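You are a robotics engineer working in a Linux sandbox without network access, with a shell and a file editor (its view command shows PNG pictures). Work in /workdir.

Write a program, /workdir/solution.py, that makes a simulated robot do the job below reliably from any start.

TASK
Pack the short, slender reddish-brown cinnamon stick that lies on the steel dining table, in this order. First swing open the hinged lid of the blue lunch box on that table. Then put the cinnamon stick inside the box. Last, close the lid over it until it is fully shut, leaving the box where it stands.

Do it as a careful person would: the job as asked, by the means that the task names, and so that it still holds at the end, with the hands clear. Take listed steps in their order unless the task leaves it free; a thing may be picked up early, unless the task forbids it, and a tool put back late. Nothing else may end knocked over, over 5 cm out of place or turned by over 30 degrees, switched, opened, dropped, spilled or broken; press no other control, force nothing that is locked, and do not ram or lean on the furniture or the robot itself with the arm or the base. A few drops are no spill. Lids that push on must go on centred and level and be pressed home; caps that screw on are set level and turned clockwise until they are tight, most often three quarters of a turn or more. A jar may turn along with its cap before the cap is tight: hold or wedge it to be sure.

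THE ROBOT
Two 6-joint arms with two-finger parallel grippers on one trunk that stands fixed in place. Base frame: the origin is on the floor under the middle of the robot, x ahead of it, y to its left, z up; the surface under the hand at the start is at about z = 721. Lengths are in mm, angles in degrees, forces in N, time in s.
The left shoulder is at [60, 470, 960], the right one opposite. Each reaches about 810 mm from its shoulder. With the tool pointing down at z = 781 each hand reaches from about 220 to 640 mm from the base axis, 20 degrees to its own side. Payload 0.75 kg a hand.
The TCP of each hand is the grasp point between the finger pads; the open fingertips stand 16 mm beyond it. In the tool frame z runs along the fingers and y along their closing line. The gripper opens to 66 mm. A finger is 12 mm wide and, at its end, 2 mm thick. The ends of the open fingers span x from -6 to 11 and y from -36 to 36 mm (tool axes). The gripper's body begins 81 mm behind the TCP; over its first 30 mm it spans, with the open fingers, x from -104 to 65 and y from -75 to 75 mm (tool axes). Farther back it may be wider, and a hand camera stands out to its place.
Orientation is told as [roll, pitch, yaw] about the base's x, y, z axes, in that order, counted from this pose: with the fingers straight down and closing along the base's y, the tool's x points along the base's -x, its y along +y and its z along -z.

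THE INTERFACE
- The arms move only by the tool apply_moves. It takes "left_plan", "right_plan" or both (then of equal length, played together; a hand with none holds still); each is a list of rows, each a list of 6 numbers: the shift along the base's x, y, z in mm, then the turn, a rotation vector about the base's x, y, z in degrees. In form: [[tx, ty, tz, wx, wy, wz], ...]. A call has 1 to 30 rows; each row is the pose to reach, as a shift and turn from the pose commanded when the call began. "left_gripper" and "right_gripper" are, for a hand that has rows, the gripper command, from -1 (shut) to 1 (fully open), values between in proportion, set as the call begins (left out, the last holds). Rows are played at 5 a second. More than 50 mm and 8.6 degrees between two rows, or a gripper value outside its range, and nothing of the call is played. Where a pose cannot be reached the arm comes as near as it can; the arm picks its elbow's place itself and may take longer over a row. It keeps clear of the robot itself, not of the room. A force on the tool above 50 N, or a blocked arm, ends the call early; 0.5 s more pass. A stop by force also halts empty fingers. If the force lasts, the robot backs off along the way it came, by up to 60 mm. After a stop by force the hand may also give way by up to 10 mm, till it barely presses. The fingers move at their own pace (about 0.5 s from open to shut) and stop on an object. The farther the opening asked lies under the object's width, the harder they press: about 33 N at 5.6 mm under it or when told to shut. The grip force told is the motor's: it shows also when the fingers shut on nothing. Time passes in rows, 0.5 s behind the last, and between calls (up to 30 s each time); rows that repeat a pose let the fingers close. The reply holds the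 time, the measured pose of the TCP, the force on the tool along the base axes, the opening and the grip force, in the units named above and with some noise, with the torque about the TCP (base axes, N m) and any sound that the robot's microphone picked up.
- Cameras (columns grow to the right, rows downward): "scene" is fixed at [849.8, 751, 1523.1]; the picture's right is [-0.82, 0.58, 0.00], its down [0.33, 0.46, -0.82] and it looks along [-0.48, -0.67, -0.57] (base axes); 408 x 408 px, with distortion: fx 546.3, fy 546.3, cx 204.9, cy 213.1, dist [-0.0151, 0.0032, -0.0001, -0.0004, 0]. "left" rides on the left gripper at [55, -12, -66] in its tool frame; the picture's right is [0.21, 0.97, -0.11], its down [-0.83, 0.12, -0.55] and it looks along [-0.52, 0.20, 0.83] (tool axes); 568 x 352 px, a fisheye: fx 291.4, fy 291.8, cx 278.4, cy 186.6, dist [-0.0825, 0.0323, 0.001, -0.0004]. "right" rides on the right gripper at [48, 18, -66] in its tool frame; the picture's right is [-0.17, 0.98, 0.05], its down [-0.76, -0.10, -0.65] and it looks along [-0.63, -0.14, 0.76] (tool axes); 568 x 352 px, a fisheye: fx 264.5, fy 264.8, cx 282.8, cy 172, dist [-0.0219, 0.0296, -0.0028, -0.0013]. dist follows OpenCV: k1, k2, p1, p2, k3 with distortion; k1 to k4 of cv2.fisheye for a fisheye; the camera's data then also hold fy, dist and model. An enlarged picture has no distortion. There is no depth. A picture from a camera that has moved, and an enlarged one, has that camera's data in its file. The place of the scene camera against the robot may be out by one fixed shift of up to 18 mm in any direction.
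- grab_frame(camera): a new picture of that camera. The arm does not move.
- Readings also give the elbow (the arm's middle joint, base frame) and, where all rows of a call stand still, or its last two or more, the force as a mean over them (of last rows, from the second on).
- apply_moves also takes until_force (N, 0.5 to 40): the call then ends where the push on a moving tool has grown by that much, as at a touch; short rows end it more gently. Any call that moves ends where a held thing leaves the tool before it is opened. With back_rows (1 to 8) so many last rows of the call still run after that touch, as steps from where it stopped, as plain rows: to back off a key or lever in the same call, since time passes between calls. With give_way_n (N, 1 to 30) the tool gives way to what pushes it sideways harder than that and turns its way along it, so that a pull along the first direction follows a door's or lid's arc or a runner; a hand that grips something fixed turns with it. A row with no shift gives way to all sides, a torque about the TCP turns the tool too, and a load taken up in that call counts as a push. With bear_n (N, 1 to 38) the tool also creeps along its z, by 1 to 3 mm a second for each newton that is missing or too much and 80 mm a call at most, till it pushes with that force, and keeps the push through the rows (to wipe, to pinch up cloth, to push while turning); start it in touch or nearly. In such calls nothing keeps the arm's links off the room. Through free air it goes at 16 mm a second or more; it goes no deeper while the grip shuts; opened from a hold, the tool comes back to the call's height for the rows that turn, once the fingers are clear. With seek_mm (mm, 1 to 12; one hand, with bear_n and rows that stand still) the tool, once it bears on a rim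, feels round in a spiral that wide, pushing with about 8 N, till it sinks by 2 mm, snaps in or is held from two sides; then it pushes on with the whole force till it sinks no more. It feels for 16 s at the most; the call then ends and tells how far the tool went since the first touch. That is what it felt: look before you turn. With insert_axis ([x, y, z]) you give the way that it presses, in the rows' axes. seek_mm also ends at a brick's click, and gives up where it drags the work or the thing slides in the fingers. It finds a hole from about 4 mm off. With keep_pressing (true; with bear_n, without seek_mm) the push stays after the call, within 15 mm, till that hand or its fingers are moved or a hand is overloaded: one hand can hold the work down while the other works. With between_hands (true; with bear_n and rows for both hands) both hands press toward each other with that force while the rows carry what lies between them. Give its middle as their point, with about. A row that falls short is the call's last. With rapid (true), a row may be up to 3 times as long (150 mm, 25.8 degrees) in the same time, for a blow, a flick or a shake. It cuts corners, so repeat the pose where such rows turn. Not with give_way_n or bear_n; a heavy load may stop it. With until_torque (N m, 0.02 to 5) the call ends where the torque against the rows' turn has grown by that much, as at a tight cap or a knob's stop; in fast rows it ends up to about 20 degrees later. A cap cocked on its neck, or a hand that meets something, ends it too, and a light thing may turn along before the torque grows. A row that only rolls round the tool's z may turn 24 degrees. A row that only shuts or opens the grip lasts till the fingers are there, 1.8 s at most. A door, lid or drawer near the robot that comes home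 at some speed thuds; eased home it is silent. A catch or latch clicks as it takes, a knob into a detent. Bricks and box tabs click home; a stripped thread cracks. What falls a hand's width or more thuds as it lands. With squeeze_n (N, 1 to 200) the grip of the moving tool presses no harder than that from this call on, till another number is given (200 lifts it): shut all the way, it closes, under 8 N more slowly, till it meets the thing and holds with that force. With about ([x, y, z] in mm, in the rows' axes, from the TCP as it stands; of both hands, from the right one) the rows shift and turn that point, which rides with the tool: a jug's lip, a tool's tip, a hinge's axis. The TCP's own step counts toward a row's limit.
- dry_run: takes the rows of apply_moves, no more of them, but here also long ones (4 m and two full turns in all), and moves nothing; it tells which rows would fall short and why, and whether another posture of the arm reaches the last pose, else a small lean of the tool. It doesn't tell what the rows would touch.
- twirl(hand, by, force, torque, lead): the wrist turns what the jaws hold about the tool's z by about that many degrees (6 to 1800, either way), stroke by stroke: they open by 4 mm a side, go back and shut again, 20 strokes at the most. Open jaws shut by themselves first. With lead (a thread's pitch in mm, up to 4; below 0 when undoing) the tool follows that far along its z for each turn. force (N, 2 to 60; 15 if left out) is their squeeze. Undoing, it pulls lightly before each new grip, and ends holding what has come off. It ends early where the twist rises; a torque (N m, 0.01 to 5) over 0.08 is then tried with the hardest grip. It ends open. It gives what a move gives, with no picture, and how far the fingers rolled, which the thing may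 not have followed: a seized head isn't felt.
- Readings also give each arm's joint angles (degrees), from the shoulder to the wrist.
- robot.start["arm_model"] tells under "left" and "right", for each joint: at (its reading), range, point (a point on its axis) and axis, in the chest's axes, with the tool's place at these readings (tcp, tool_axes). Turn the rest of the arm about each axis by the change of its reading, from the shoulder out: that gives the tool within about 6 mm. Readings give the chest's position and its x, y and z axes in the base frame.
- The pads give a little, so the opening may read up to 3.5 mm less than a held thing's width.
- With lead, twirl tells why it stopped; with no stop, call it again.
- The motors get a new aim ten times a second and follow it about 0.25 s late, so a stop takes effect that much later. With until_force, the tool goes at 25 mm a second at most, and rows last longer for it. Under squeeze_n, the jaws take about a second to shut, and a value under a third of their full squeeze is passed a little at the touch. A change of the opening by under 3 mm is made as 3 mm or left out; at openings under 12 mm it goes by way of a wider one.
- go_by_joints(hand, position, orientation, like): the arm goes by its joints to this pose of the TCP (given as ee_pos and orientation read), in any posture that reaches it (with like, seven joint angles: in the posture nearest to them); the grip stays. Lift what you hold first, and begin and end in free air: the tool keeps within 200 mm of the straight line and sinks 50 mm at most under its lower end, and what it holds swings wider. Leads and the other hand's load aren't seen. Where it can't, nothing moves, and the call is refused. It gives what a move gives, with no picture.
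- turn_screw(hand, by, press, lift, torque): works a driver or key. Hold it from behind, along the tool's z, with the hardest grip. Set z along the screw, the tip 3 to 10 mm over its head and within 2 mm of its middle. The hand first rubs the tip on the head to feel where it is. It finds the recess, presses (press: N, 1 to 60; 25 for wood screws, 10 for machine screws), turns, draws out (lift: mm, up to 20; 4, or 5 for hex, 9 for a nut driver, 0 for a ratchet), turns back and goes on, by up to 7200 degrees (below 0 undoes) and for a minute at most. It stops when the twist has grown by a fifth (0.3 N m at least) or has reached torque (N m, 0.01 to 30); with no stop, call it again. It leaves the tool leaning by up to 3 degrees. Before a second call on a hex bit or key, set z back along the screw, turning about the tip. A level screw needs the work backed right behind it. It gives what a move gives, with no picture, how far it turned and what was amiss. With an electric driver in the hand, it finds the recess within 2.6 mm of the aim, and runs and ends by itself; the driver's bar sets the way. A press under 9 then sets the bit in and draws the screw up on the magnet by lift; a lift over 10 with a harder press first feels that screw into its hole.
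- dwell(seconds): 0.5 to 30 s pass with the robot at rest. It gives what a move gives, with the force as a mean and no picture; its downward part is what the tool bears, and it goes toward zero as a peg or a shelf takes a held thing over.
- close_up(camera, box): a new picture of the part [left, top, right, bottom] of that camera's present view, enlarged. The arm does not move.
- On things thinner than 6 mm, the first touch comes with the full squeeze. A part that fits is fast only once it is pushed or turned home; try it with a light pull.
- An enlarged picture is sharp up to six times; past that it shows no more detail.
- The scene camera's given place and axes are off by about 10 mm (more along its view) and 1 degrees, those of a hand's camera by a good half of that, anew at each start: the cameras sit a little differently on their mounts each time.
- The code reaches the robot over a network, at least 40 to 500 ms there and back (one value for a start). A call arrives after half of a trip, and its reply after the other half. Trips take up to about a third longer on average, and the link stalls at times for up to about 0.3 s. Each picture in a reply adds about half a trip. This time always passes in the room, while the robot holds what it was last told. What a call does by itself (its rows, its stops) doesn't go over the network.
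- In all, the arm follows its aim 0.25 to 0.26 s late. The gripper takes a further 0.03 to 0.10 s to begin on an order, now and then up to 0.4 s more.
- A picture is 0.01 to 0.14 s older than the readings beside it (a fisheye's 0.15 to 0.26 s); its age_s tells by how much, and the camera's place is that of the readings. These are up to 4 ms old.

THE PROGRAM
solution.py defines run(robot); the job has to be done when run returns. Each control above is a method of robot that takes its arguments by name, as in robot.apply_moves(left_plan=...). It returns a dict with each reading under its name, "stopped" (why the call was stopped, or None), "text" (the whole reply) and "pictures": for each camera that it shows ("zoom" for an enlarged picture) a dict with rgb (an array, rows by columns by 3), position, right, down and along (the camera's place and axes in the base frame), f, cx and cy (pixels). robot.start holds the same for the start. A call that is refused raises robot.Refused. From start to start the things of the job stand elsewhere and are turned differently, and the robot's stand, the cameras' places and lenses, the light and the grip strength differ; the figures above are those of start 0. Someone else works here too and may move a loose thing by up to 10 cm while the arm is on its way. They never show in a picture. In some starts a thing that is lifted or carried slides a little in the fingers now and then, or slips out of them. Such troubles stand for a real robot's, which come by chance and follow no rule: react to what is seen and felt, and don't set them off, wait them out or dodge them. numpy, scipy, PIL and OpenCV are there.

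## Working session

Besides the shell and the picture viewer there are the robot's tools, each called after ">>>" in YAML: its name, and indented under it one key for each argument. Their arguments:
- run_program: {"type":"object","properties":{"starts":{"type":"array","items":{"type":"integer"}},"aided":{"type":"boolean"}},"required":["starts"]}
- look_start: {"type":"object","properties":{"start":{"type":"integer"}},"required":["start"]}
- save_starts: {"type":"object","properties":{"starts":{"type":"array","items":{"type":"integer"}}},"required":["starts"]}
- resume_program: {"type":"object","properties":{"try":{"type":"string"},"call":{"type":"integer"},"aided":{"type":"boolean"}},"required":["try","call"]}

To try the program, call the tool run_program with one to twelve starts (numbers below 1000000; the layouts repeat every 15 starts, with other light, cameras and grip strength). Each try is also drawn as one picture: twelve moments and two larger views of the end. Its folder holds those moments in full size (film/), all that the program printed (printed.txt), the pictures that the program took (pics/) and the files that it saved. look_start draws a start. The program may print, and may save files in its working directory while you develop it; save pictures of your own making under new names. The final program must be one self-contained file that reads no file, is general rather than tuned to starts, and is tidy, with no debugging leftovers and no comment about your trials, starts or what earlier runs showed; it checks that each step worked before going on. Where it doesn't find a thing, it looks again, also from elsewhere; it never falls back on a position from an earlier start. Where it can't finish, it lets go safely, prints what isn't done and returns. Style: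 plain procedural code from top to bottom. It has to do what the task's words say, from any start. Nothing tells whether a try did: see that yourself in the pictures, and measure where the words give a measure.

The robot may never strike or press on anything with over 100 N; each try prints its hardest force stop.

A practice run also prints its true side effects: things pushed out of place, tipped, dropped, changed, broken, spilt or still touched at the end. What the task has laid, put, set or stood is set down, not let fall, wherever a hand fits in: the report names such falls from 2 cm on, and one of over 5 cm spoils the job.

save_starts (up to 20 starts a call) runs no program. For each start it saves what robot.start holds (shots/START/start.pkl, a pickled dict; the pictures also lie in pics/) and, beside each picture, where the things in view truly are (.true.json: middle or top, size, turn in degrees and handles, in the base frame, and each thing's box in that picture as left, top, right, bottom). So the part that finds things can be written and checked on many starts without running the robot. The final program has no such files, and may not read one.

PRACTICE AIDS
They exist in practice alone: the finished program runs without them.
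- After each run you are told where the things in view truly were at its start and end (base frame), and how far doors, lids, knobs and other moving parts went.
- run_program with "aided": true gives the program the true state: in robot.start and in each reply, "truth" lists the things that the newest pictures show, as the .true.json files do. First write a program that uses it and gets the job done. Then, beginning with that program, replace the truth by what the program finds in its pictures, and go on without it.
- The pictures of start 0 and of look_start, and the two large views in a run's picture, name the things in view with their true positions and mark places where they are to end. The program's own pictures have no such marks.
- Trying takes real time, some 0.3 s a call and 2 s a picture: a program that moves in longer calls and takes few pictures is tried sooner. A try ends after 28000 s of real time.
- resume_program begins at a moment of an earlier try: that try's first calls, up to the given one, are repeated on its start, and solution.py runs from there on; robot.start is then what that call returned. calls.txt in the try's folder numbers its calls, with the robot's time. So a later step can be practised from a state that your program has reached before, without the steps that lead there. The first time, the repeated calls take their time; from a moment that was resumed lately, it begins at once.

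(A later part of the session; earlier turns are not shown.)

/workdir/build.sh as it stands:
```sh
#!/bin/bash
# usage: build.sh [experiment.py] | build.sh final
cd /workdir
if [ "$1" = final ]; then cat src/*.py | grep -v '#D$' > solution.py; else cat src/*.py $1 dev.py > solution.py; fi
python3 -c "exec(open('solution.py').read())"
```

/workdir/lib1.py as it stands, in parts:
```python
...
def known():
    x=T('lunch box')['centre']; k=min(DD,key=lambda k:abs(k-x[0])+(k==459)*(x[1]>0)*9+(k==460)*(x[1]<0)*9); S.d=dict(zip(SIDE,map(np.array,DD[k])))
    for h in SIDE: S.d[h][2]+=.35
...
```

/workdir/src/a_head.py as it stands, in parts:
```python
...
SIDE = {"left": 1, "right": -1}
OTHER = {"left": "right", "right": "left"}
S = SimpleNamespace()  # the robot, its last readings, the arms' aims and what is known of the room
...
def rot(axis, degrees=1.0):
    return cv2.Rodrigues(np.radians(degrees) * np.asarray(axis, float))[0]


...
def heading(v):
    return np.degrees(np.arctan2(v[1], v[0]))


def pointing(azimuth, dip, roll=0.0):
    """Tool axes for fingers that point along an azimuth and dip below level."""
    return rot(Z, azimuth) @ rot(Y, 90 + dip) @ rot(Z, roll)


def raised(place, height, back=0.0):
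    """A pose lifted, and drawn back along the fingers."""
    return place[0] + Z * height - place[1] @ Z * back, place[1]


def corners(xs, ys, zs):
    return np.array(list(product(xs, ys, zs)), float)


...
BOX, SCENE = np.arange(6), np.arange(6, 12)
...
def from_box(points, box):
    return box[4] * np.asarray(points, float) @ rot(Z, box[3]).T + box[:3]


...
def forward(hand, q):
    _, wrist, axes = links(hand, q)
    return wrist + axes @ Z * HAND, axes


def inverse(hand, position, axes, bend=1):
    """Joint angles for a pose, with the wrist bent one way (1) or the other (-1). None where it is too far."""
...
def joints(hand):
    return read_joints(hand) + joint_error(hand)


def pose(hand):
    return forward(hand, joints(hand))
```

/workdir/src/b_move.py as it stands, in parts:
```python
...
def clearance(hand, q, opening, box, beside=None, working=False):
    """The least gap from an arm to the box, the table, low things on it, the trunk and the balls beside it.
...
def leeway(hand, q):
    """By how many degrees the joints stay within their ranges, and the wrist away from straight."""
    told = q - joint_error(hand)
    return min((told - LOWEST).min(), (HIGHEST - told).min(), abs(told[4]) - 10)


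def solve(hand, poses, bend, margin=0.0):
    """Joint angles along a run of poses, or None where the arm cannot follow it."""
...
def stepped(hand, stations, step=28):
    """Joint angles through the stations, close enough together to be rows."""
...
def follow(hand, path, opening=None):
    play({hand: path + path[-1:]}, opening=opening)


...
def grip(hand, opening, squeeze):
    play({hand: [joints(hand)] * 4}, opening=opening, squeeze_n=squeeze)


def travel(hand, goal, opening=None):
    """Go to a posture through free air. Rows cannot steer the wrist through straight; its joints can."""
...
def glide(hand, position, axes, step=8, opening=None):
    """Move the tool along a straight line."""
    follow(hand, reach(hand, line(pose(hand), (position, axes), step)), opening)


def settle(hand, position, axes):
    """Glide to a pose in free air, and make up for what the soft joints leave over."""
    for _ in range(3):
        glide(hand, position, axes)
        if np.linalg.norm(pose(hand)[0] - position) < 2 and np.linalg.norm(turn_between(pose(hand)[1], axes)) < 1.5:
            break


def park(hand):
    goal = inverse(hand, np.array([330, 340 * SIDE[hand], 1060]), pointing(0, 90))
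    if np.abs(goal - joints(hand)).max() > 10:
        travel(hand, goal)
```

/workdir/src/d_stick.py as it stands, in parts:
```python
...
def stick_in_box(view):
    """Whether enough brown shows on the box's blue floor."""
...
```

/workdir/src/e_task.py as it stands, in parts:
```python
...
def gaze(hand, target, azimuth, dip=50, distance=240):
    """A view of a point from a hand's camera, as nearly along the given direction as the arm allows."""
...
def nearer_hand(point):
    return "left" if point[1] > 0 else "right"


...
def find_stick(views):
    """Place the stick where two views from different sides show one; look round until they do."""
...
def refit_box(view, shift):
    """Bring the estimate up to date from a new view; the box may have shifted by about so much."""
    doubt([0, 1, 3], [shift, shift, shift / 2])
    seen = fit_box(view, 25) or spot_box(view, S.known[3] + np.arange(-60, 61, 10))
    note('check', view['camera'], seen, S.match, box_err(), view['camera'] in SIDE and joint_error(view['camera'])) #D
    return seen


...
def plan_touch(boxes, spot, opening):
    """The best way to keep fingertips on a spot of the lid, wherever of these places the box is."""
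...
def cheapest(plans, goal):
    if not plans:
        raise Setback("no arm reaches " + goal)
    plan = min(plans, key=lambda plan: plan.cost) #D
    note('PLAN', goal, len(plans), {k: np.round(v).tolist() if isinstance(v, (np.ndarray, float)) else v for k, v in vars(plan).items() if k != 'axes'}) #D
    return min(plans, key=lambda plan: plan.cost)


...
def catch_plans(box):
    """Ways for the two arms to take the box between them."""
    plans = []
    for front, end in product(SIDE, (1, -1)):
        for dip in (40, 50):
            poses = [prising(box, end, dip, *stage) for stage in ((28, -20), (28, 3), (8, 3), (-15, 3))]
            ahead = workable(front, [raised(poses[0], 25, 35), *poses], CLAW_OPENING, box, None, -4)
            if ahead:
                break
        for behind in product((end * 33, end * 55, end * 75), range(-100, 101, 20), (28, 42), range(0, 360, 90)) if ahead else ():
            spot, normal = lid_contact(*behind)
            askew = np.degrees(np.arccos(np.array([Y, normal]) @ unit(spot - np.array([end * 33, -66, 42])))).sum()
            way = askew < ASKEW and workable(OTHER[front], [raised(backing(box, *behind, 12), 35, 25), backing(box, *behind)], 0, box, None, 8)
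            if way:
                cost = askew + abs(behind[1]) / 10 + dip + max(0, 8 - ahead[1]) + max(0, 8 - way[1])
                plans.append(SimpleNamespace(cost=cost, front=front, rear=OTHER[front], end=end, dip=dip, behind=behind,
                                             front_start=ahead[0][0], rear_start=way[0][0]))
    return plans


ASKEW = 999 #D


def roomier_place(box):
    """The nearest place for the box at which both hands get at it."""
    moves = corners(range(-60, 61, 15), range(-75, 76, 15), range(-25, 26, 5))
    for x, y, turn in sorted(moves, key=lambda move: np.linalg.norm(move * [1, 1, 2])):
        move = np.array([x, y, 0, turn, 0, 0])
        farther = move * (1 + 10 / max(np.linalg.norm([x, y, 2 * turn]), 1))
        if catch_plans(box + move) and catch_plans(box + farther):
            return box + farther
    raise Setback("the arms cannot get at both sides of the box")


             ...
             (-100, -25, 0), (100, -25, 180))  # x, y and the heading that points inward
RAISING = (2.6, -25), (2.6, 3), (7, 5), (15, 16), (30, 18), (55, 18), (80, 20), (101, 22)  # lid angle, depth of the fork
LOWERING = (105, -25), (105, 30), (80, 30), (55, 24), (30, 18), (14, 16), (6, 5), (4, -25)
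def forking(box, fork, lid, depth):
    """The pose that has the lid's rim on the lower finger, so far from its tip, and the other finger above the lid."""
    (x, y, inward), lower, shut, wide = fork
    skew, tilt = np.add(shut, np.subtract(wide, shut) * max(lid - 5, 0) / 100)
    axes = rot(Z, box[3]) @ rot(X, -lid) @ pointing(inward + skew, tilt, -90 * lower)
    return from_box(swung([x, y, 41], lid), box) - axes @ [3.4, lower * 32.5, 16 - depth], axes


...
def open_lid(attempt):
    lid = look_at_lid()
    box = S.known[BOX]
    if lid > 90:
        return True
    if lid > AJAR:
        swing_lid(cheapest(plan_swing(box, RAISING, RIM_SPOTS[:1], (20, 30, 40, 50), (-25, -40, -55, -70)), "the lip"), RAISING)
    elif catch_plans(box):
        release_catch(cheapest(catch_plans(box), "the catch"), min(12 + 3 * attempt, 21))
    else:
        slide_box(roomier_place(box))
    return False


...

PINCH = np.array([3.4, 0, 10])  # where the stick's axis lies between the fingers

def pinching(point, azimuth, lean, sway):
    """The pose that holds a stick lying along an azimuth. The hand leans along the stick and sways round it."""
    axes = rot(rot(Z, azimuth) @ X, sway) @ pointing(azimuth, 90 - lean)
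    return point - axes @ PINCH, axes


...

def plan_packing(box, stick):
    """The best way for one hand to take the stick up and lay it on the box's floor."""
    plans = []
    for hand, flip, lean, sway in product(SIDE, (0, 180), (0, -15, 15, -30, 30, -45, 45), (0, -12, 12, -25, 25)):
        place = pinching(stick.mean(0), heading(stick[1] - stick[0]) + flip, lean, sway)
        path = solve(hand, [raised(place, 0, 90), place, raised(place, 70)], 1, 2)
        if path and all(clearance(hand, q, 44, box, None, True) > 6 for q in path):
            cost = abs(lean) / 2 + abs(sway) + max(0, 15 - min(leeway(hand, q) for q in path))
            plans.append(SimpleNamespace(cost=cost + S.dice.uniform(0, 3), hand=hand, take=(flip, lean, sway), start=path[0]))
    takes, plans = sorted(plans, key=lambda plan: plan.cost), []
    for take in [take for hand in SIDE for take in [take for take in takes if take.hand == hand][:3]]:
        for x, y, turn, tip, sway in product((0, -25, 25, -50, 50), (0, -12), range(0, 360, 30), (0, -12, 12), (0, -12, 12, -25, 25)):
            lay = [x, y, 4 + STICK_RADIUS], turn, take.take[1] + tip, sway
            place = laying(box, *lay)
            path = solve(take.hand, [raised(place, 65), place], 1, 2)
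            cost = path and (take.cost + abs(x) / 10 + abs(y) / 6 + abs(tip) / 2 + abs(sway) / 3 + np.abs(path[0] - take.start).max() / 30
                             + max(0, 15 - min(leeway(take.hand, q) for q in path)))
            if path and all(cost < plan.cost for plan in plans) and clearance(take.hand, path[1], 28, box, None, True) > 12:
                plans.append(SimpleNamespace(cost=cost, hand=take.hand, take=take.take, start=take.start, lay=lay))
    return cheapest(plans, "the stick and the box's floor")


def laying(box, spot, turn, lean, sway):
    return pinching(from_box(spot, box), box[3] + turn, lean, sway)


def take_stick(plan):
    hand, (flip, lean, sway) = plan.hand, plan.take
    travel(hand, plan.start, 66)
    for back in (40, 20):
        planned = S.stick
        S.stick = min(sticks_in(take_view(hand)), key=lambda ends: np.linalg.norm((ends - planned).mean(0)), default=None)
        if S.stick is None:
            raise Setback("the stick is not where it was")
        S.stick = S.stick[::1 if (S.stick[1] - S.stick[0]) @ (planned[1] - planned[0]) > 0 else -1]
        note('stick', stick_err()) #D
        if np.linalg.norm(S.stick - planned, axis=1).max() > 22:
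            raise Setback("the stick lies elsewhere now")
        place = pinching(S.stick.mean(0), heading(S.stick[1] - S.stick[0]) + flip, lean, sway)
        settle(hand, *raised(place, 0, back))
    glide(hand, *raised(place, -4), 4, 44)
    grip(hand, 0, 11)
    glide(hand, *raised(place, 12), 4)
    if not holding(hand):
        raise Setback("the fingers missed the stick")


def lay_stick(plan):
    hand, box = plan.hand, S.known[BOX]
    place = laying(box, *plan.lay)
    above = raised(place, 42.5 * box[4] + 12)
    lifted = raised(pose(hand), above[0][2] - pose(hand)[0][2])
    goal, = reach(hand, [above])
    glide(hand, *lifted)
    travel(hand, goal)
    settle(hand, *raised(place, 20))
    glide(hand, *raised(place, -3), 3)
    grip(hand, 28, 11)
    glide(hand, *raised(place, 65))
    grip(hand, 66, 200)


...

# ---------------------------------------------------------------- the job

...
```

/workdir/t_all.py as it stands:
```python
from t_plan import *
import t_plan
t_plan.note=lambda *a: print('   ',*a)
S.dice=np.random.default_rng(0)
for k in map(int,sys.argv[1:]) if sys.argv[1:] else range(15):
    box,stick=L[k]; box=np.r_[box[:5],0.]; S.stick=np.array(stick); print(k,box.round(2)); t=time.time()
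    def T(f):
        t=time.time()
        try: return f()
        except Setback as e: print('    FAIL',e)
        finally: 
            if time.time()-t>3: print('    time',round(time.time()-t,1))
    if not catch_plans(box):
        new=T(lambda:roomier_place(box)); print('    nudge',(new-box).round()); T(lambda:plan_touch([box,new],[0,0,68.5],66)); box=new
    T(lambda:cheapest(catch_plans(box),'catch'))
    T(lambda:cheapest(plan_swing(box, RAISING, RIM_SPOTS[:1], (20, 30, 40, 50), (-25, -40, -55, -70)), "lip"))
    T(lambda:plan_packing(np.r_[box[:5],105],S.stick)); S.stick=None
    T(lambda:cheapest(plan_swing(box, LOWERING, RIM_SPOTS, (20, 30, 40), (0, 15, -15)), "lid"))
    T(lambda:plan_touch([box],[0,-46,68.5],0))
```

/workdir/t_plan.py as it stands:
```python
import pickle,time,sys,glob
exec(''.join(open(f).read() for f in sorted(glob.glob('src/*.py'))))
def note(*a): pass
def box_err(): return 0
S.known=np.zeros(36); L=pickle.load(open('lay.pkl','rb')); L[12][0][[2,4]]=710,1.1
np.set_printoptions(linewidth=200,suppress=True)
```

```bash
cd /workdir && python3 - <<'EOF'
s=open('src/e_task.py').read()
s=s.replace("pointing(inward + skew, tilt, -90 * lower)","pointing(inward, tilt, -90 * lower) @ rot(Y, skew)")
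s=s.replace("(80, 20), (101, 22)","(80, 20), (98, 22)")
s=s.replace("(-25, -40, -55, -70)","(-25, -40, -55, -70, -85)")
s=s.replace("ASKEW = 999 #D\n\n\n","").replace("askew < ASKEW","askew < 50")
s=s.replace("for dip in (40, 50):","for dip in (40, 45, 50, 35):").replace("/ 10 + dip + max(0, 8 - ahead","/ 10 + abs(dip - 42) + max(0, 8 - ahead")
s=s.replace("(1 + 10 / max","(1 + 7 / max")
a=s.index('def plan_packing'); b=s.index('def take_stick')
s=s[:a]+'''def laying(box, spot, turn, lean, sway):
    return pinching(from_box(spot, box), box[3] + turn, lean, sway)


def plan_laying(hand, box, lean, spots, start):
    """The best way to lay down, on one of these spots, a stick that was taken with this lean; or None."""
    ways = []
    for spot, turn, slope, sway in product(spots, range(0, 360, 30), (0, -12, 12, -24, 24), (0, -12, 12, -25, 25)):
        lay = spot + Z * (STICK_RADIUS + abs(slope) / 2.5), turn, lean + slope, sway
        place = laying(box, *lay)
        path = solve(hand, [raised(place, 60), place], 1, 2)
        if path:
            cost = np.linalg.norm(spot - spots[0]) / 10 + abs(slope) / 2 + abs(sway) / 3 + np.abs(path[0] - start).max() / 30
            ways.append((cost + max(0, 15 - min(leeway(hand, q) for q in path)), lay, path))
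    return next((way[:2] for way in sorted(ways, key=lambda way: way[0])
                 if all(clearance(hand, q, 28, box, None, True) > 12 for q in np.linspace(*way[2], 4))), None)


def packing_plans(box, stick, spots):
    """For each hand that can do it, the best way to take the stick up and lay it on one of these spots."""
    plans = []
    for hand in SIDE:
        takes = {}
        for flip, lean, sway in product((0, 180), (0, -15, 15, -30, 30, -45, 45), (0, -12, 12, -25, 25, -35, 35)):
            place = pinching(stick.mean(0), heading(stick[1] - stick[0]) + flip, lean, sway)
            path = solve(hand, [raised(place, 0, 90), place, raised(place, 65)], 1, 2)
            if path and all(clearance(hand, q, 50, box, None, True) > 6 for q in path):
                cost = abs(lean) / 2 + abs(sway) + max(0, 15 - min(leeway(hand, q) for q in path)) + S.dice.uniform(0, 3)
                takes.setdefault(lean, []).append((cost, (flip, lean, sway), path[0]))
        for cost, take, start in sorted(map(min, takes.values())):
            way = plan_laying(hand, box, take[1], spots, start)
            if way:
                plans.append(SimpleNamespace(cost=cost + way[0], hand=hand, take=take, start=start, lay=way[1]))
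                break
    return plans


'''+s[b:]
s=s.replace('''PINCH = np''','''FLOOR_SPOTS = corners((0, -25, 25, -50, 50), (0, -12), [4])
PINCH = np''')
open('src/e_task.py','w').write(s)
s=open('t_all.py').read()
s=s.replace("(-25, -40, -55, -70)","(-25, -40, -55, -70, -85)").replace("plan_packing(np.r_[box[:5],105],S.stick)","cheapest(packing_plans(np.r_[box[:5],105],S.stick,FLOOR_SPOTS),'pack')").replace("    T(lambda:plan_touch([box],[0,-46,68.5],0))\n","")
open('t_all.py','w').write(s)
EOF
python3 t_all.py | sed "s/\.0\b//g; s/'//g; s/PLAN//; s/start://g" | grep -v "lids top"
```

```text
0 [460.   28.  721.   -5.9   1.    0. ]
     catch 123 {cost: 10, front: right, rear: left, end: 1, dip: 40, behind: (33, 0, 42, 90), front_ [34, 35, 109, -57, -28, 2], rear_ [23, 43, 82, -121, -56, -19]}
     lip 19 {cost: 34, hand: right, fork: ((0, -66, 90), 1, (0, 20), (0, -85)),  [28, 40, 104, -76, -52, -51]}
     pack 2 {cost: 15, hand: left, take: (180, 0, 0),  [63, 42, 71, -0, 67, 44], lay: (array([-50. , -12. ,  14.8]), 0, 12, 0)}
     lid 40 {cost: 19, hand: left, fork: ((-100, -25, 0), -1, (0, 40), (20, 0)),  [76, 19, 139, 74, -63, -7]}
1 [ 508.    -65.    723.   -177.87    1.      0.  ]
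     catch 76 {cost: 16, front: left, rear: right, end: 1, dip: 40, behind: (33, 0, 42, 90), front_ [28, 56, 63, 62, 67, -76], rear_ [19, 36, 94, 63, 53, -25]}
     lip 3 {cost: 69, hand: left, fork: ((0, -66, 90), -1, (0, 20), (20, -85)),  [28, 49, 82, -89, -53, -35]}
     pack 2 {cost: 22, hand: right, take: (0, 0, 0),  [68, 48, 59, -0, 73, 105], lay: (array([ 50. , -12. ,  14.8]), 180, 12, 0)}
     lid 93 {cost: 14, hand: right, fork: ((100, -25, 180), 1, (0, 30), (20, 0)),  [68, 18, 139, 69, -61, -6]}
2 [541.    92.   721.   -31.83   1.1    0.  ]
     catch 77 {cost: 19, front: right, rear: left, end: -1, dip: 50, behind: (-33, 20, 42, 0), front_ [39, 45, 79, 62, 38, -54], rear_ [12, 51, 63, 51, 74, -109]}
     lip 25 {cost: 40, hand: left, fork: ((0, -66, 90), 1, (40, 50), (20, -40)),  [61, 43, 82, 113, -51, 59]}
     pack 1 {cost: 12, hand: left, take: (0, 0, 0),  [52, 31, 92, -0, 57, 86], lay: (array([-50., -12.,  10.]), 150, 0, 0)}
     lid 32 {cost: 10, hand: left, fork: ((-100, -25, 0), -1, (0, 30), (0, 0)),  [16, 35, 142, -16, -87, 16]}
3 [577.   -80.   726.   -26.73   0.98   0.  ]
     catch 30 {cost: 16, front: right, rear: left, end: -1, dip: 40, behind: (-33, 60, 42, 90), front_ [16, 40, 96, -103, -52, 90], rear_ [37, 48, 70, 44, 21, -146]}
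     lip 15 {cost: 36, hand: right, fork: ((0, -66, 90), 1, (0, 20), (0, -85)),  [18, 37, 109, -64, -47, -57]}
     pack 1 {cost: 20, hand: right, take: (0, 0, 0),  [35, 17, 114, 0, 49, -49], lay: (array([-50. , -12. ,  19.6]), 60, 24, 0)}
     lid 43 {cost: 18, hand: left, fork: ((-100, -25, 0), -1, (0, 30), (20, 0)),  [45, 30, 114, 20, -36, 3]}
4 [555.   -23.   717.   -92.89   1.06   0.  ]
    nudge [-21.   0.   0.   7.   0.   0.]
     catch 1 {cost: 53, front: right, rear: left, end: -1, dip: 40, behind: (-75, 100, 42, 0), front_ [63, 39, 100, 77, -31, -16], rear_ [24, 56, 55, 52, 48, -80]}
     lip 23 {cost: 40, hand: right, fork: ((0, -66, 90), 1, (0, 20), (-20, -70)),  [69, 45, 92, -92, 57, 42]}
     pack 1 {cost: 25, hand: left, take: (0, 0, 0),  [50, 27, 99, 0, 54, -92], lay: (array([-50. , -12. ,  19.6]), 240, -24, 0)}
    FAIL no arm reaches lid
5 [502.    87.   710.   -61.28   1.14   0.  ]
     catch 35 {cost: 22, front: right, rear: left, end: -1, dip: 35, behind: (-33, 60, 42, 90), front_ [64, 42, 100, 37, -25, 8], rear_ [14, 48, 73, -124, -61, -16]}
     lip 28 {cost: 13, hand: left, fork: ((0, -66, 90), -1, (-20, 20), (-20, -25)),  [73, 48, 89, -82, 68, 51]}
     pack 1 {cost: 18, hand: left, take: (180, 0, 0),  [64, 54, 50, 0, 76, -115], lay: (array([-50., -12.,  10.]), 270, 0, 0)}
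     lid 45 {cost: 8, hand: left, fork: ((-100, -25, 0), -1, (0, 30), (0, 0)),  [-3, 43, 112, -66, -79, 38]}
6 [349.   107.   723.   -87.04   0.98   0.  ]
    time 3.2
    nudge [ 51.   0.   0. -11.   0.   0.]
     catch 17 {cost: 33, front: left, rear: right, end: 1, dip: 50, behind: (33, -80, 42, 90), front_ [69, 19, 134, 56, -27, 9], rear_ [40, 54, 59, 53, 47, 7]}
     lip 26 {cost: 11, hand: left, fork: ((0, -66, 90), -1, (0, 40), (0, -25)),  [73, 20, 121, -75, 43, 35]}
     pack 2 {cost: 14, hand: left, take: (0, -15, 0),  [63, 46, 66, 16, 65, 101], lay: (array([ 0.,  0., 10.]), 210, -15, 0)}
     lid 94 {cost: 8, hand: left, fork: ((-92.5, -58.5, 45), 1, (0, 30), (0, 0)),  [11, 51, 46, 46, 94, 98]}
7 [513.   224.   721.   -65.88   1.08   0.  ]
    time 32.8
    nudge [-17. -66.   0.  11.   0.   0.]
     catch 13 {cost: 27, front: right, rear: left, end: 1, dip: 35, behind: (33, 60, 42, 90), front_ [70, 52, 75, -82, 44, 81], rear_ [13, 47, 73, -124, -58, -13]}
     lip 21 {cost: 8, hand: left, fork: ((0, -66, 90), -1, (-20, 20), (0, -25)),  [71, 42, 99, -81, 70, 56]}
     pack 1 {cost: 4, hand: left, take: (180, 0, 0),  [46, 17, 115, -0, 48, 67], lay: (array([  0., -12.,  10.]), 150, 0, 0)}
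     lid 50 {cost: 6, hand: left, fork: ((-100, -25, 0), -1, (0, 30), (0, 0)),  [-12, 40, 122, -68, -83, 32]}
8 [ 459.    -79.    723.   -126.      1.09    0.  ]
     catch 71 {cost: 17, front: left, rear: right, end: 1, dip: 35, behind: (33, -20, 42, 270), front_ [63, 36, 111, 18, -27, 22], rear_ [16, 57, 52, 45, 90, 155]}
     lip 32 {cost: 15, hand: right, fork: ((0, -66, 90), 1, (-20, 20), (-20, -25)),  [78, 51, 78, -72, 78, 46]}
     pack 2 {cost: 7, hand: right, take: (180, 0, 0),  [65, 39, 76, -0, 65, 110], lay: (array([ 25., -12.,  10.]), 30, 0, 0)}
     lid 51 {cost: 6, hand: right, fork: ((100, -25, 180), 1, (0, 30), (0, 0)),  [1, 36, 133, -53, -84, 24]}
9 [ 484.   -109.    717.    167.14    1.      0.  ]
    nudge [-19.  19.   0.  12.   0.   0.]
     catch 82 {cost: 14, front: left, rear: right, end: 1, dip: 40, behind: (33, 0, 42, 90), front_ [32, 54, 69, 64, 65, -79], rear_ [18, 29, 110, 70, 49, -34]}
     lip 11 {cost: 64, hand: left, fork: ((0, -66, 90), -1, (0, 20), (20, -85)),  [32, 48, 86, -85, -52, -39]}
     pack 2 {cost: 14, hand: right, take: (0, 0, 0),  [63, 53, 51, -0, 76, 82], lay: (array([ 50., -12.,  10.]), 180, 0, 0)}
     lid 107 {cost: 13, hand: right, fork: ((100, -25, 180), 1, (0, 30), (20, 0)),  [78, 18, 144, 80, -66, -3]}
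10 [ 546.   -139.    726.    -48.13    1.12    0.  ]
     catch 27 {cost: 29, front: right, rear: left, end: -1, dip: 40, behind: (-55, 80, 42, 90), front_ [20, 25, 128, -63, -39, 64], rear_ [40, 51, 63, 36, 24, -136]}
     lip 15 {cost: 28, hand: right, fork: ((0, -66, 90), -1, (20, 20), (0, -55)),  [11, 31, 123, 115, 55, -57]}
    FAIL no arm reaches pack
     lid 15 {cost: 18, hand: left, fork: ((-100, -25, 0), -1, (-20, 30), (0, 0)),  [35, 43, 105, -15, -60, 23]}
11 [499.   -23.   719.     0.     1.02   0.  ]
     catch 136 {cost: 10, front: right, rear: left, end: -1, dip: 40, behind: (-33, 0, 42, 90), front_ [19, 50, 77, 60, 72, -88], rear_ [30, 38, 91, -114, -45, -17]}
     lip 23 {cost: 25, hand: right, fork: ((0, -66, 90), -1, (0, 20), (-20, -55)),  [18, 46, 90, 86, 62, -41]}
     pack 1 {cost: 36, hand: left, take: (0, 0, 0),  [51, 26, 101, 0, 53, -155], lay: (array([-50. , -12. ,  19.6]), 210, -24, 25)}
     lid 84 {cost: 24, hand: left, fork: ((-100, -25, 0), -1, (0, 30), (20, 0)),  [76, 27, 120, 85, -64, -19]}
12 [ 538.  -101.   710.   -53.     1.1    0. ]
     catch 16 {cost: 27, front: right, rear: left, end: -1, dip: 40, behind: (-55, 80, 28, 0), front_ [31, 28, 127, -41, -35, 54], rear_ [33, 50, 79, 105, 27, -122]}
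     lip 10 {cost: 35, hand: right, fork: ((0, -66, 90), -1, (20, 20), (20, -70)),  [21, 33, 126, 135, 53, -66]}
     pack 1 {cost: 13, hand: right, take: (180, 0, 0),  [56, 34, 89, 0, 58, -43], lay: (array([ 0.,  0., 10.]), 180, 0, -12)}
     lid 28 {cost: 18, hand: left, fork: ((-92.5, -58.5, 45), -1, (0, 30), (0, 0)),  [26, 35, 73, 45, 43, -46]}
13 [ 493.   -138.    720.    -69.21    0.97    0.  ]
     catch 8 {cost: 41, front: right, rear: left, end: -1, dip: 40, behind: (-55, 100, 42, 270), front_ [46, 24, 138, 5, -37, 33], rear_ [42, 53, 61, 35, 23, 46]}
     lip 18 {cost: 16, hand: right, fork: ((0, -66, 90), 1, (20, 20), (0, -40)),  [68, 34, 120, -100, 62, 55]}
     pack 1 {cost: 3, hand: right, take: (180, 0, 0),  [56, 24, 104, 0, 52, -65], lay: (array([  0., -12.,  10.]), 210, 0, 0)}
     lid 29 {cost: 28, hand: left, fork: ((-100, -25, 0), -1, (0, 30), (20, -15)),  [33, 38, 93, -59, -29, 60]}
14 [ 347.   -172.    724.    157.1     1.03    0.  ]
    nudge [-21.   0.   0.   7.   0.   0.]
     catch 30 {cost: 15, front: left, rear: right, end: 1, dip: 40, behind: (33, 0, 42, 90), front_ [45, 55, 64, 62, 68, -77], rear_ [19, 3, 158, 106, 39, -64]}
     lip 21 {cost: 23, hand: right, fork: ((0, -66, 90), 1, (-20, 50), (0, -25)),  [65, 53, 53, -26, 106, 75]}
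     pack 1 {cost: 4, hand: right, take: (0, 0, 0),  [63, 40, 73, -0, 66, 99], lay: (array([  0., -12.,  10.]), 150, 0, 0)}
     lid 22 {cost: 38, hand: right, fork: ((-100, -25, 0), 1, (20, 40), (-40, 0)),  [6, 42, 70, 28, 111, 14]}
```

```bash
cd /workdir && python3 - <<'EOF'
s=open('src/e_task.py').read()
a=s.index('def lay_stick'); b=s.index('# ---------------------------------------------------------------- the job')
s=s[:a]+'''def carry(hand, place):
    """Take the stick to a pose at that pose's height, round the box where its lid is in the way."""
    box, goal = S.known[BOX], inverse(hand, *place)
    glide(hand, *raised(pose(hand), place[0][2] - pose(hand)[0][2]))
    halfway = forward(hand, (joints(hand) + goal) / 2)
    for point in [halfway[0], *from_box(corners((-150, 150), (-10, -70, -130), [0]), box)]:
        station = solve(hand, [(np.r_[point[:2], place[0][2]], halfway[1])], 1)
        path = station and stepped(hand, [joints(hand), *station, goal], 14)
        if path and all(clearance(hand, q, 12, box) > 6 for q in path):
            return follow(hand, path)
    return travel(hand, goal)


def lay_stick(plan):
    hand, place = plan.hand, laying(S.known, *plan.lay)
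    carry(hand, raised(place, 60))
    settle(hand, *raised(place, 16))
    glide(hand, *raised(place, -3), 3)
    grip(hand, 28, 11)
    glide(hand, *raised(place, 60))
    grip(hand, 66, 200)


def pack_stick(_):
    if S.stick is None:
        middle = from_box([0, 0, 10], S.known)
        view = gaze(nearer_hand(middle), middle, S.known[3] + 90, 75)
        if refit_box(view, 3) and stick_in_box(view):
            return True
        find_stick([])
    plan = cheapest(packing_plans(S.known[BOX], S.stick, FLOOR_SPOTS), "the stick")
    park(OTHER[plan.hand])
    take_stick(plan)
    S.stick = None
    lay_stick(plan)
    return False


'''+s[b:]
open('src/e_task.py','w').write(s)
EOF
./build.sh
```

```text
(no output)
```

>>> run_program:
  starts: [0,8]
  aided: true

```text
start 0: the program ran to its end; ended at 351 s after 134 calls; force stops 0; side effects: none; picture: runs/042_start0/film.png
truly, at the start (base frame, mm): lunch box lid middle [460.0, 26.0, 785.0], turned to -0.0 degrees (shut 0.0, open 105.0); cinnamon quill middle [290.0, 5.0, 728.0], turned 71.0 degrees; lunch box middle [460.0, 28.0, 742.0], turned -6.0 degrees; chopstick middle [371.0, 296.0, 724.0], turned 1.0 degrees; chopstick middle [370.0, 310.0, 724.0], turned 1.0 degrees; used rice bowl middle [301.0, 395.0, 748.0], turned -101.0 degrees
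truly, at the end (base frame, mm): lunch box lid middle [463.0, 25.0, 785.0], turned to -0.0 degrees (shut 0.0, open 105.0); cinnamon quill middle [416.0, 23.0, 732.0], turned 82.0 degrees; lunch box top [463.0, 27.0, 725.0], turned -7.0 degrees; used rice bowl middle [301.0, 395.0, 748.0], turned -101.0 degrees; chopstick middle [370.0, 310.0, 724.0], turned 1.0 degrees; chopstick middle [371.0, 296.0, 724.0], turned 1.0 degrees
truly, parts that move: lunch box lid turns from 0 (shut) to 105 (open) degrees: -0 at the start, -0 to 105 on the way, -0 at the end; table drawer slides from 0 (shut) to 255 (open) mm: 0 at the start, 0 to 0 on the way, 0 at the end; tea air pot pump slides from 0 (shut) to 25 (open) mm: -0 at the start, -0 to -0 on the way, -0 at the end
Done: find the box and the stick
Done: open the lid
Done: lay the stick in the box
Done: shut the lid
Done: leave the box in its place

start 8: the program ran to its end; ended at 636 s after 283 calls; force stops 0; side effects: none; picture: runs/042_start8/film.png
truly, at the start (base frame, mm): lunch box lid middle [457.0, -77.0, 793.0], turned to -0.0 degrees (shut 0.0, open 105.0); cinnamon quill middle [268.0, -7.0, 730.0], turned 45.0 degrees; lunch box middle [459.0, -79.0, 746.0], turned -126.0 degrees; chopstick middle [421.0, 252.0, 726.0], turned -6.0 degrees; chopstick middle [410.0, 285.0, 726.0], turned 4.0 degrees; used rice bowl middle [378.0, 367.0, 750.0], turned -113.0 degrees
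truly, at the end (base frame, mm): lunch box lid middle [453.0, -75.0, 793.0], turned to -0.0 degrees (shut 0.0, open 105.0); cinnamon quill middle [433.0, -87.0, 734.0], turned -7.0 degrees; used rice bowl middle [378.0, 367.0, 750.0], turned -113.0 degrees; chopstick middle [410.0, 285.0, 726.0], turned 4.0 degrees; chopstick middle [421.0, 252.0, 726.0], turned -6.0 degrees; lunch box middle [455.0, -77.0, 746.0], turned -126.0 degrees
truly, parts that move: lunch box lid turns from 0 (shut) to 105 (open) degrees: -0 at the start, -0 to 105 on the way, -0 at the end; table drawer slides from 0 (shut) to 255 (open) mm: 0 at the start, 0 to 0 on the way, 0 at the end
Done: find the box and the stick
Done: open the lid
Setback: the stick is not where it was
Setback: the stick is not where it was
Setback: the stick is not where it was
Setback: the stick is not where it was
Setback: the stick is not where it was
Setback: the stick is not where it was
Setback: the stick is not where it was
Done: lay the stick in the box
Done: shut the lid
Done: leave the box in its place
```

```bash
cd /workdir && cat > sh.sh <<'EOF'
#!/bin/bash
# compact log
sed -E 's/ +/ /g; s/\[ /[/g; s/ \]/]/g; s/\.0\b//g; s/\. / /g; s/\.\]/]/g' runs/$1/log.txt | grep -E "${2:-.}" | grep -vE "${3:-zzzz}"
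EOF
chmod +x sh.sh; ./sh.sh 042_start0 . 'park/|gaze/|PLAN' | sed -E 's/ q \[[^]]*\]//g' | cut -c1-190
```

```text
scene [4.4 21.2 0.7 -0.3 -2.6 -0.1]
seat left [-7 -1.7 0.4 0.1 0 0.3]
seat right [-6.1 -7.9 9.4 0.1 -0.5 -0.4]
votes [1.6 0 0 0.3 0 0]
fit ['left', 'left', 'left', 'right', 'right', 'right'] [3.5 4.9 1 0.4 -1.2 -0] [0.9 0.2 -0.2 -3.7 -0.1 -0.8] [-0.6 -0.2 0 2.3 -1.2 -5.4]
stick [4.2 5.4 0]
check right True 0.97 [4.1 4.3 1 0.7 -1.2 0.6] [-0.6 -0.2 -0 2.7 -1.2 -5.4]
LID 0.57 -0
#25 approach/travel l [639 255 1041] e [0 1.1 -12.6] d5 -6.98 F [-13 5 2] 65.9 T [460 28 -6 -0] 0 
#26 approach/travel l [636 191 1000] e [-3.6 -63.8 -41.2] d5 1.08 F [-11 5 6] 65.9 T [460 28 -6 -0] 0 
#27 approach/travel l [498 135 839] e [-4.7 -0.9 3.3] d5 0.67 F [-16 6 3] 65.9 T [460 28 -6 -0] 0 
check left True 0.98 [3.1 3.8 1.8 0.8 -1.2 0.3] [0.9 0.2 -0.4 -3.7 0.3 -0.7]
#29 approach/travel r [538 -204 902] e [-3.4 0.9 -10.6] d5 -3.97 F [2 2 5] 65.9 T [460 28 -6 -0] 0 
#30 approach/travel r [511 -129 844] e [-27.6 74.7 -57.8] d5 -0.69 F [0 0 3] 65.9 T [460 28 -6 -0] 0 
#31 approach/travel r [469 -94 817] e [-1.2 -0.1 1.5] d5 0.31 F [3 2 4] 65.9 T [460 28 -6 -0] 0 
check right True 0.98 [2.9 2.7 0.6 0.9 -1.1 0.3] [-0.6 -0.1 0.1 2.3 -0.8 -5.3]
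#33 release_catch/glide l [501 114 815] e [0.9 -2.1 0.7] d5 -0.27 F [0 1 3] 0 T [460 28 -6 -0] 0 
#34 settle/glide l [497 112 783] e [-1.9 1.4 -0.6] d5 -0.36 F [-14 7 6] 0 T [460 28 -6 -0] 0 
#35 settle/glide l [498 111 783] e [-0.9 1.1 -0.2] d5 0.78 F [-16 7 6] 0 T [460 28 -6 -0] 0 
#36 release_catch/glide l [500 105 782] e [1.1 0.7 -0.3] d5 0.02 F [-14 8 6] 0 T [460 28 -6 -0] 0 
#37 release_catch/glide r [482 -71 770] e [0.1 -1.2 -0.6] d5 0.74 F [-8 -9 7] 32.1 T [460 28 -6 -0] 0 
#38 settle/glide r [483 -58 770] e [0.3 1 -0.5] d5 -0.74 F [-10 -8 7] 32.1 T [460 28 -6 -0] 0 
#39 release_catch/glide r [485 -50 768] e [0.6 -2.8 -2.6] d5 -1.16 F [-11 -12 8] 32.1 T [460 28 -6 -0] 0 
#40 release_catch/bear l [501 106 782] e [1.8 1.5 -0.7] d5 -0.41 F [8 11 1] 0 r [486 -49 768] e [1.5 -2 -2.5] d5 1.82 F [-9 -23 2] 32.2 T [460 29 -6 -0] 0 
#41 release_catch/bear l [500 107 781] e [1.1 2.3 -1.6] d5 0.07 F [-10 19 4] 0 r [487 -50 768] e [1.6 -2.2 -2.9] d5 1.24 F [-15 -25 7] 32.2 T [460 29 -5 -0] 0 
#42 release_catch/bear l [500 107 781] e [0.8 2.4 -1.7] d5 -0 F [-10 21 5] 0 r [488 -50 768] e [1.8 -2.1 -3.3] d5 0.78 F [-14 -24 8] 32.1 T [460 29 -5 0] 1 
#43 release_catch/bear l [499 107 781] e [0.7 2.5 -1.8] d5 -0.04 F [-10 20 5] 0 r [488 -50 767] e [1 -2.1 -4.1] d5 0.7 F [-15 -25 6] 32.2 T [460 29 -6 0.1] 1 
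#44 release_catch/bear l [499 107 781] e [0.7 2.5 -1.8] d5 -0.04 F [-11 20 6] 0 r [488 -50 769] e [1.4 -2.2 -3] d5 -1.44 F [-16 -24 7] 32.3 T [460 29 -5 0.1] 1 
#45 release_catch/bear l [499 107 781] e [0.7 2.5 -1.8] d5 0.09 F [-10 21 5] 0 r [491 -50 771] e [3.7 -2.8 -0.6] d5 -0.12 F [-17 -26 7] 32.3 T [461 28 -5 0.1] 4 
#46 release_catch/bear l [500 107 781] e [0.9 2.8 -1.9] d5 0.2 F [-10 21 5] 0 r [492 -51 772] e [4.4 -2.9 0.7] d5 -1.54 F [-16 -25 6] 32.3 T [462 28 -5 0.1] 6 
#47 release_catch/bear l [500 107 780] e [1 2.8 -2] d5 0.21 F [-10 21 6] 0 r [493 -51 773] e [4.8 -3 1.3] d5 -1.05 F [-18 -29 8] 32.6 T [462 28 -5 0.7] 6 
#48 release_catch/bear l [499 107 780] e [-0.2 2.3 -2.6] d5 -0.21 F [4 14 3] 0 r [492 -49 773] e [2.7 -0.9 0.9] d5 0.17 F [-17 -24 8] 32.2 T [462 30 -6 6] 3 
#49 release_catch/bear l [498 107 779] e [-0.4 2.5 -3] d5 -0.32 F [7 13 2] 0 r [493 -48 774] e [3.1 -0.4 1.9] d5 0.5 F [-17 -24 8] 32.8 T [462 30 -6 7.1] 3 
#50 release_catch/bear l [498 107 779] e [-0.4 2.5 -3] d5 -0.32 F [6 13 2] 0 r [493 -48 775] e [3.1 -0.2 3.3] d5 0.24 F [-17 -24 9] 32.5 T [462 30 -6 8.2] 3 
#51 release_catch/bear l [498 107 779] e [-0.4 2.5 -3] d5 -0.32 F [7 13 1] 0 r [494 -48 776] e [3.8 -0.2 4] d5 0.51 F [-20 -26 10] 32.1 T [462 30 -6 8.9] 3 
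#52 release_catch/bear l [498 107 779] e [-0.5 2.5 -3] d5 -0.34 F [6 12 3] 0 r [495 -48 777] e [4.1 0 5.1] d5 0.62 F [-18 -24 10] 32.5 T [462 30 -6 9.7] 3 
#53 release_catch/bear l [499 107 780] e [-0.2 2.1 -2.7] d5 -0.22 F [-6 4 1] 0 r [495 -48 777] e [4.3 -0.4 5.2] d5 0.74 F [-10 -7 7] 32.1 T [462 29 -6 9.6] 3 
#54 release_catch/glide r [487 -69 770] e [-1.7 2 -1.3] d5 0.94 F [17 9 -9] 32.1 T [462 25 -7 2.6] 0 
#55 release_catch/glide r [489 -69 809] e [1.6 0.2 -1.2] d5 0.19 F [15 10 -9] 32.1 T [462 25 -7 2.6] 0 
#56 release_catch/glide l [501 133 832] e [-0.1 -1.3 -3.8] d5 0.74 F [16 -8 -9] 0 T [462 25 -7 2.6] 0 
check right True 1 [2 3.5 0.6 0.8 -1.1 0.1] [-0.7 -0.2 -0 2.5 -1.1 -5.5]
LID 2.74 2.6
#64 approach/travel r [622 -213 894] e [0.9 0.3 -5.4] d5 -11.33 F [17 7 -3] 65.9 T [462 25 -7 2.6] 0 
#65 approach/travel r [619 -177 914] e [-3.1 35.9 20.3] d5 5.12 F [12 7 -5] 65.9 T [462 25 -7 2.6] 0 
#66 approach/travel r [445 -90 837] e [-2.9 -1.3 1.5] d5 1.95 F [4 0 4] 65.9 T [462 25 -7 2.6] 0 
check right True 1 [1.6 2.2 0.6 0.8 -1.2 -0.5] [-0.6 -0 0.1 2.2 -0.9 -5]
#68 settle/glide r [453 -53 810] e [1.2 -0.7 0.2] d5 0.29 F [-9 -8 7] 65.9 T [462 25 -7 2.6] 0 
#69 open_lid/swing_lid r [453 -37 802] e [0.1 -0.5 -0.6] d5 -0.73 F [-11 -8 6] 65.9 T [462 26 -7 2.6] 0 
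#70 open_lid/swing_lid r [453 -33 807] e [-0.8 -0.2 -5.1] d5 0.33 F [0 -2 -9] 65.9 T [462 26 -7 5] 0 
#71 open_lid/swing_lid r [456 -20 825] e [0.5 -0.1 -0.2] d5 0.15 F [-1 -2 -9] 65.9 T [462 27 -7 14.2] 0 
#72 open_lid/swing_lid r [457 -5 856] e [0.6 0.9 -1.1] d5 0.12 F [1 0 -8] 65.9 T [462 27 -7 29] 0 
#73 open_lid/swing_lid r [461 32 900] e [0.5 -0 0.3] d5 -0.37 F [-11 -12 2] 65.9 T [462 27 -7 54.9] 0 
#74 open_lid/swing_lid r [467 85 921] e [0.7 0.5 0] d5 -0.12 F [-9 -11 5] 65.9 T [462 26 -7 105] 0 
#75 open_lid/swing_lid r [473 127 921] e [2 0.3 -1.5] d5 0.81 F [-16 -17 3] 65.9 T [462 26 -7 105] 0 
#76 swing_lid/glide r [468 80 946] e [0.1 0.9 -2.5] d5 0.13 F [16 17 -6] 65.9 T [462 26 -7 105] 0 
check right True 0.75 [4.3 7.3 0.6 0.4 -1.2 1.9] [-0.6 -0.3 -0.2 2.7 -1 -5.4]
LID 106.9 105
#82 take_stick/travel l [294 14 819] e [-3.1 4.6 -8.6] d5 0.32 F [-8 17 1] 65.9 T [462 26 -7 105] 0 [290, 5, 728]
stick [4.5 3.7 -0.4]
#84 settle/glide l [299 8 779] e [1.1 0.3 1.5] d5 -0.1 F [-4 7 5] 65.9 T [462 26 -7 105] 0 [290, 5, 728]
stick [4.5 3.4 -0.4]
#86 settle/glide l [297 9 756] e [-0.4 1.3 -1.6] d5 -0.13 F [-7 14 5] 65.9 T [462 26 -7 105] 0 [290, 5, 728]
#87 settle/glide l [297 7 758] e [-0.3 -0.2 0.8] d5 -0.06 F [-4 7 3] 65.9 T [462 26 -7 105] 0 [290, 5, 728]
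#88 take_stick/glide l [297 9 739] e [-0.3 1.9 5.5] d5 0.26 F [-4 8 13] 43.5 T [462 26 -7 105] 0 [290, 5, 728]
#89 take_stick/grip l [297 7 739] e [-0.7 -2.4 -0.2] d5 -0.18 F [-6 10 16] 26.5 T [462 26 -7 105] 0 [290, 5, 728]
#90 take_stick/glide l [299 7 744] e [0.8 0.1 -5.7] d5 -0.19 F [2 -5 0] 11.6 T [462 26 -7 105] 0 [290, 6, 728]
#91 carry/glide l [298 9 801] e [-0.5 1.4 -5.5] d5 0.18 F [0 2 -8] 11.5 T [462 26 -7 105] 0 [290, 7, 785]
#92 lay_stick/carry l [418 26 810] e [0.8 -1 3.2] d5 -0.29 F [-12 15 3] 11.5 T [462 26 -7 105] 0 [413, 22, 793]
#93 settle/glide l [417 29 763] e [-0.6 1.5 0] d5 0.24 F [1 -3 4] 11.5 T [462 26 -7 105] 0 [412, 25, 746]
#94 lay_stick/glide l [420 26 747] e [2.2 -1.1 3.8] d5 -0.22 F [-11 16 8] 11.5 T [462 26 -7 105] 0 [415, 22, 732]
#95 lay_stick/grip l [419 26 745] e [-0.5 0.5 -2] d5 0.49 F [-8 12 6] 27.4 T [462 26 -7 105] 0 [415, 22, 732]
#96 lay_stick/glide l [414 25 799] e [-3.4 -1.7 -7.8] d5 0.06 F [0 -1 -9] 27.4 T [462 26 -7 105] 0 [415, 22, 732]
#97 lay_stick/grip l [414 25 801] e [0.4 -0.6 2] d5 -0.24 F [5 -8 -7] 65.9 T [462 26 -7 105] 0 [415, 22, 732]
check left True 0.74 [4.1 6 0.9 -0.5 -1.3 2.1] [0.9 0.1 -0.5 -3.7 0.5 -0.6]
check right True 0.72 [2.3 7.2 0.8 0.6 -1.2 0.3] [-0.6 -0.2 -0.2 2.6 -0.9 -5.4]
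LID 105.27 105
#106 approach/travel l [334 98 939] e [-2.5 2.2 -6.4] d5 3.17 F [1 0 5] 65.9 T [462 26 -7 105] 0 
#107 approach/travel l [333 85 914] e [-1.6 -12.8 -24.9] d5 -9.3 F [3 0 3] 65.9 T [462 26 -7 105] 0 
#108 approach/travel l [317 179 883] e [1.7 1 3.4] d5 -0.54 F [3 -2 4] 65.9 T [462 26 -7 105] 0 
check left True 0.99 [3.6 7.4 -0.3 0.8 -1.2 -0.3] [1 0.4 -0.6 -3.9 0.6 -0.6]
#110 settle/glide l [354 169 853] e [-0.4 -0.4 -1.8] d5 0.44 F [-4 8 6] 65.9 T [462 26 -7 105] 0 
#111 close_lid/swing_lid l [394 161 840] e [-0.6 -0 -0.6] d5 0.09 F [-6 8 7] 65.9 T [462 27 -8 105] 0 
#112 close_lid/swing_lid l [396 121 855] e [-0.3 1.6 -1.9] d5 0.54 F [-4 10 5] 65.9 T [462 27 -8 99.5] 0 
#113 close_lid/swing_lid l [391 76 853] e [0.3 -0.2 -0.5] d5 -0.24 F [-5 11 5] 65.9 T [462 27 -8 61.1] 0 
#114 close_lid/swing_lid l [385 40 830] e [-0.9 0.8 -1.7] d5 1.23 F [-4 12 5] 65.9 T [462 27 -8 26.1] 0 
#115 close_lid/swing_lid l [384 23 808] e [-1.1 0.7 -1.3] d5 0.01 F [-6 12 4] 65.9 T [463 27 -8 9.8] 0 
#116 close_lid/swing_lid l [378 19 803] e [0.3 0.4 0.4] d5 0.21 F [-4 15 4] 65.9 T [463 27 -7 4.1] 0 
#117 close_lid/swing_lid l [355 21 816] e [0.6 -0.2 -2.8] d5 -0.53 F [6 -13 -9] 65.9 T [463 27 -7 2.6] 0 
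#118 swing_lid/glide l [333 24 846] e [0.6 -0.5 0.8] d5 0.39 F [6 -13 -9] 65.9 T [463 27 -7 2.6] 0 
check right True 0.99 [2.1 3.2 -0.3 0.2 -1.2 0.2] [-0.6 0 -0.3 2.5 -1 -5.4]
LID 2.8 2.6
#124 approach/travel r [447 -24 877] e [0.3 -0.2 -5.1] d5 -2.05 F [0 0 -6] 65.9 T [463 27 -7 2.6] 0 
check right True 0.97 [3.4 3.4 -0.3 -0.1 -1.2 0.2] [-0.6 0.1 -0.2 2.5 -1 -5.5]
#126 press_shut/glide r [459 -18 837] e [-0.3 -1.9 2.7] d5 -0.37 F [-13 -14 3] 0 T [463 27 -7 2.6] 0 
#127 settle/glide r [458 -15 816] e [-0.6 0.7 -0.5] d5 0.36 F [-12 -16 3] 0 T [463 27 -7 2.6] 0 
#128 press_shut/bear_down r [460 -14 812] e [0.8 2 8.1] d5 0.01 F [2 4 13] 0 T [463 27 -7 1.4] 0 
#129 press_shut/bear_down r [459 -14 809] e [0.6 1.2 5.2] d5 0.1 F [4 6 15] 0 T [463 27 -7 -0] 0 heard: click
PRESS 8
#130 press_shut/bear_down r [459 -14 810] e [0.5 1.4 5.3] d5 -0.03 F [-9 -11 7] 0 T [463 27 -7 -0] 0 
#131 press_shut/glide r [458 -16 840] e [-1 -0.3 -4.6] d5 0.17 F [-1 -1 -8] 0 T [463 27 -7 -0] 0 
check right True 0.97 [2.7 3.7 -0.3 0.2 -1.2 0.1] [-0.6 0 -0.3 2.5 -1.1 -5.5]
LID 0.1 -0
cpu 10.09
```

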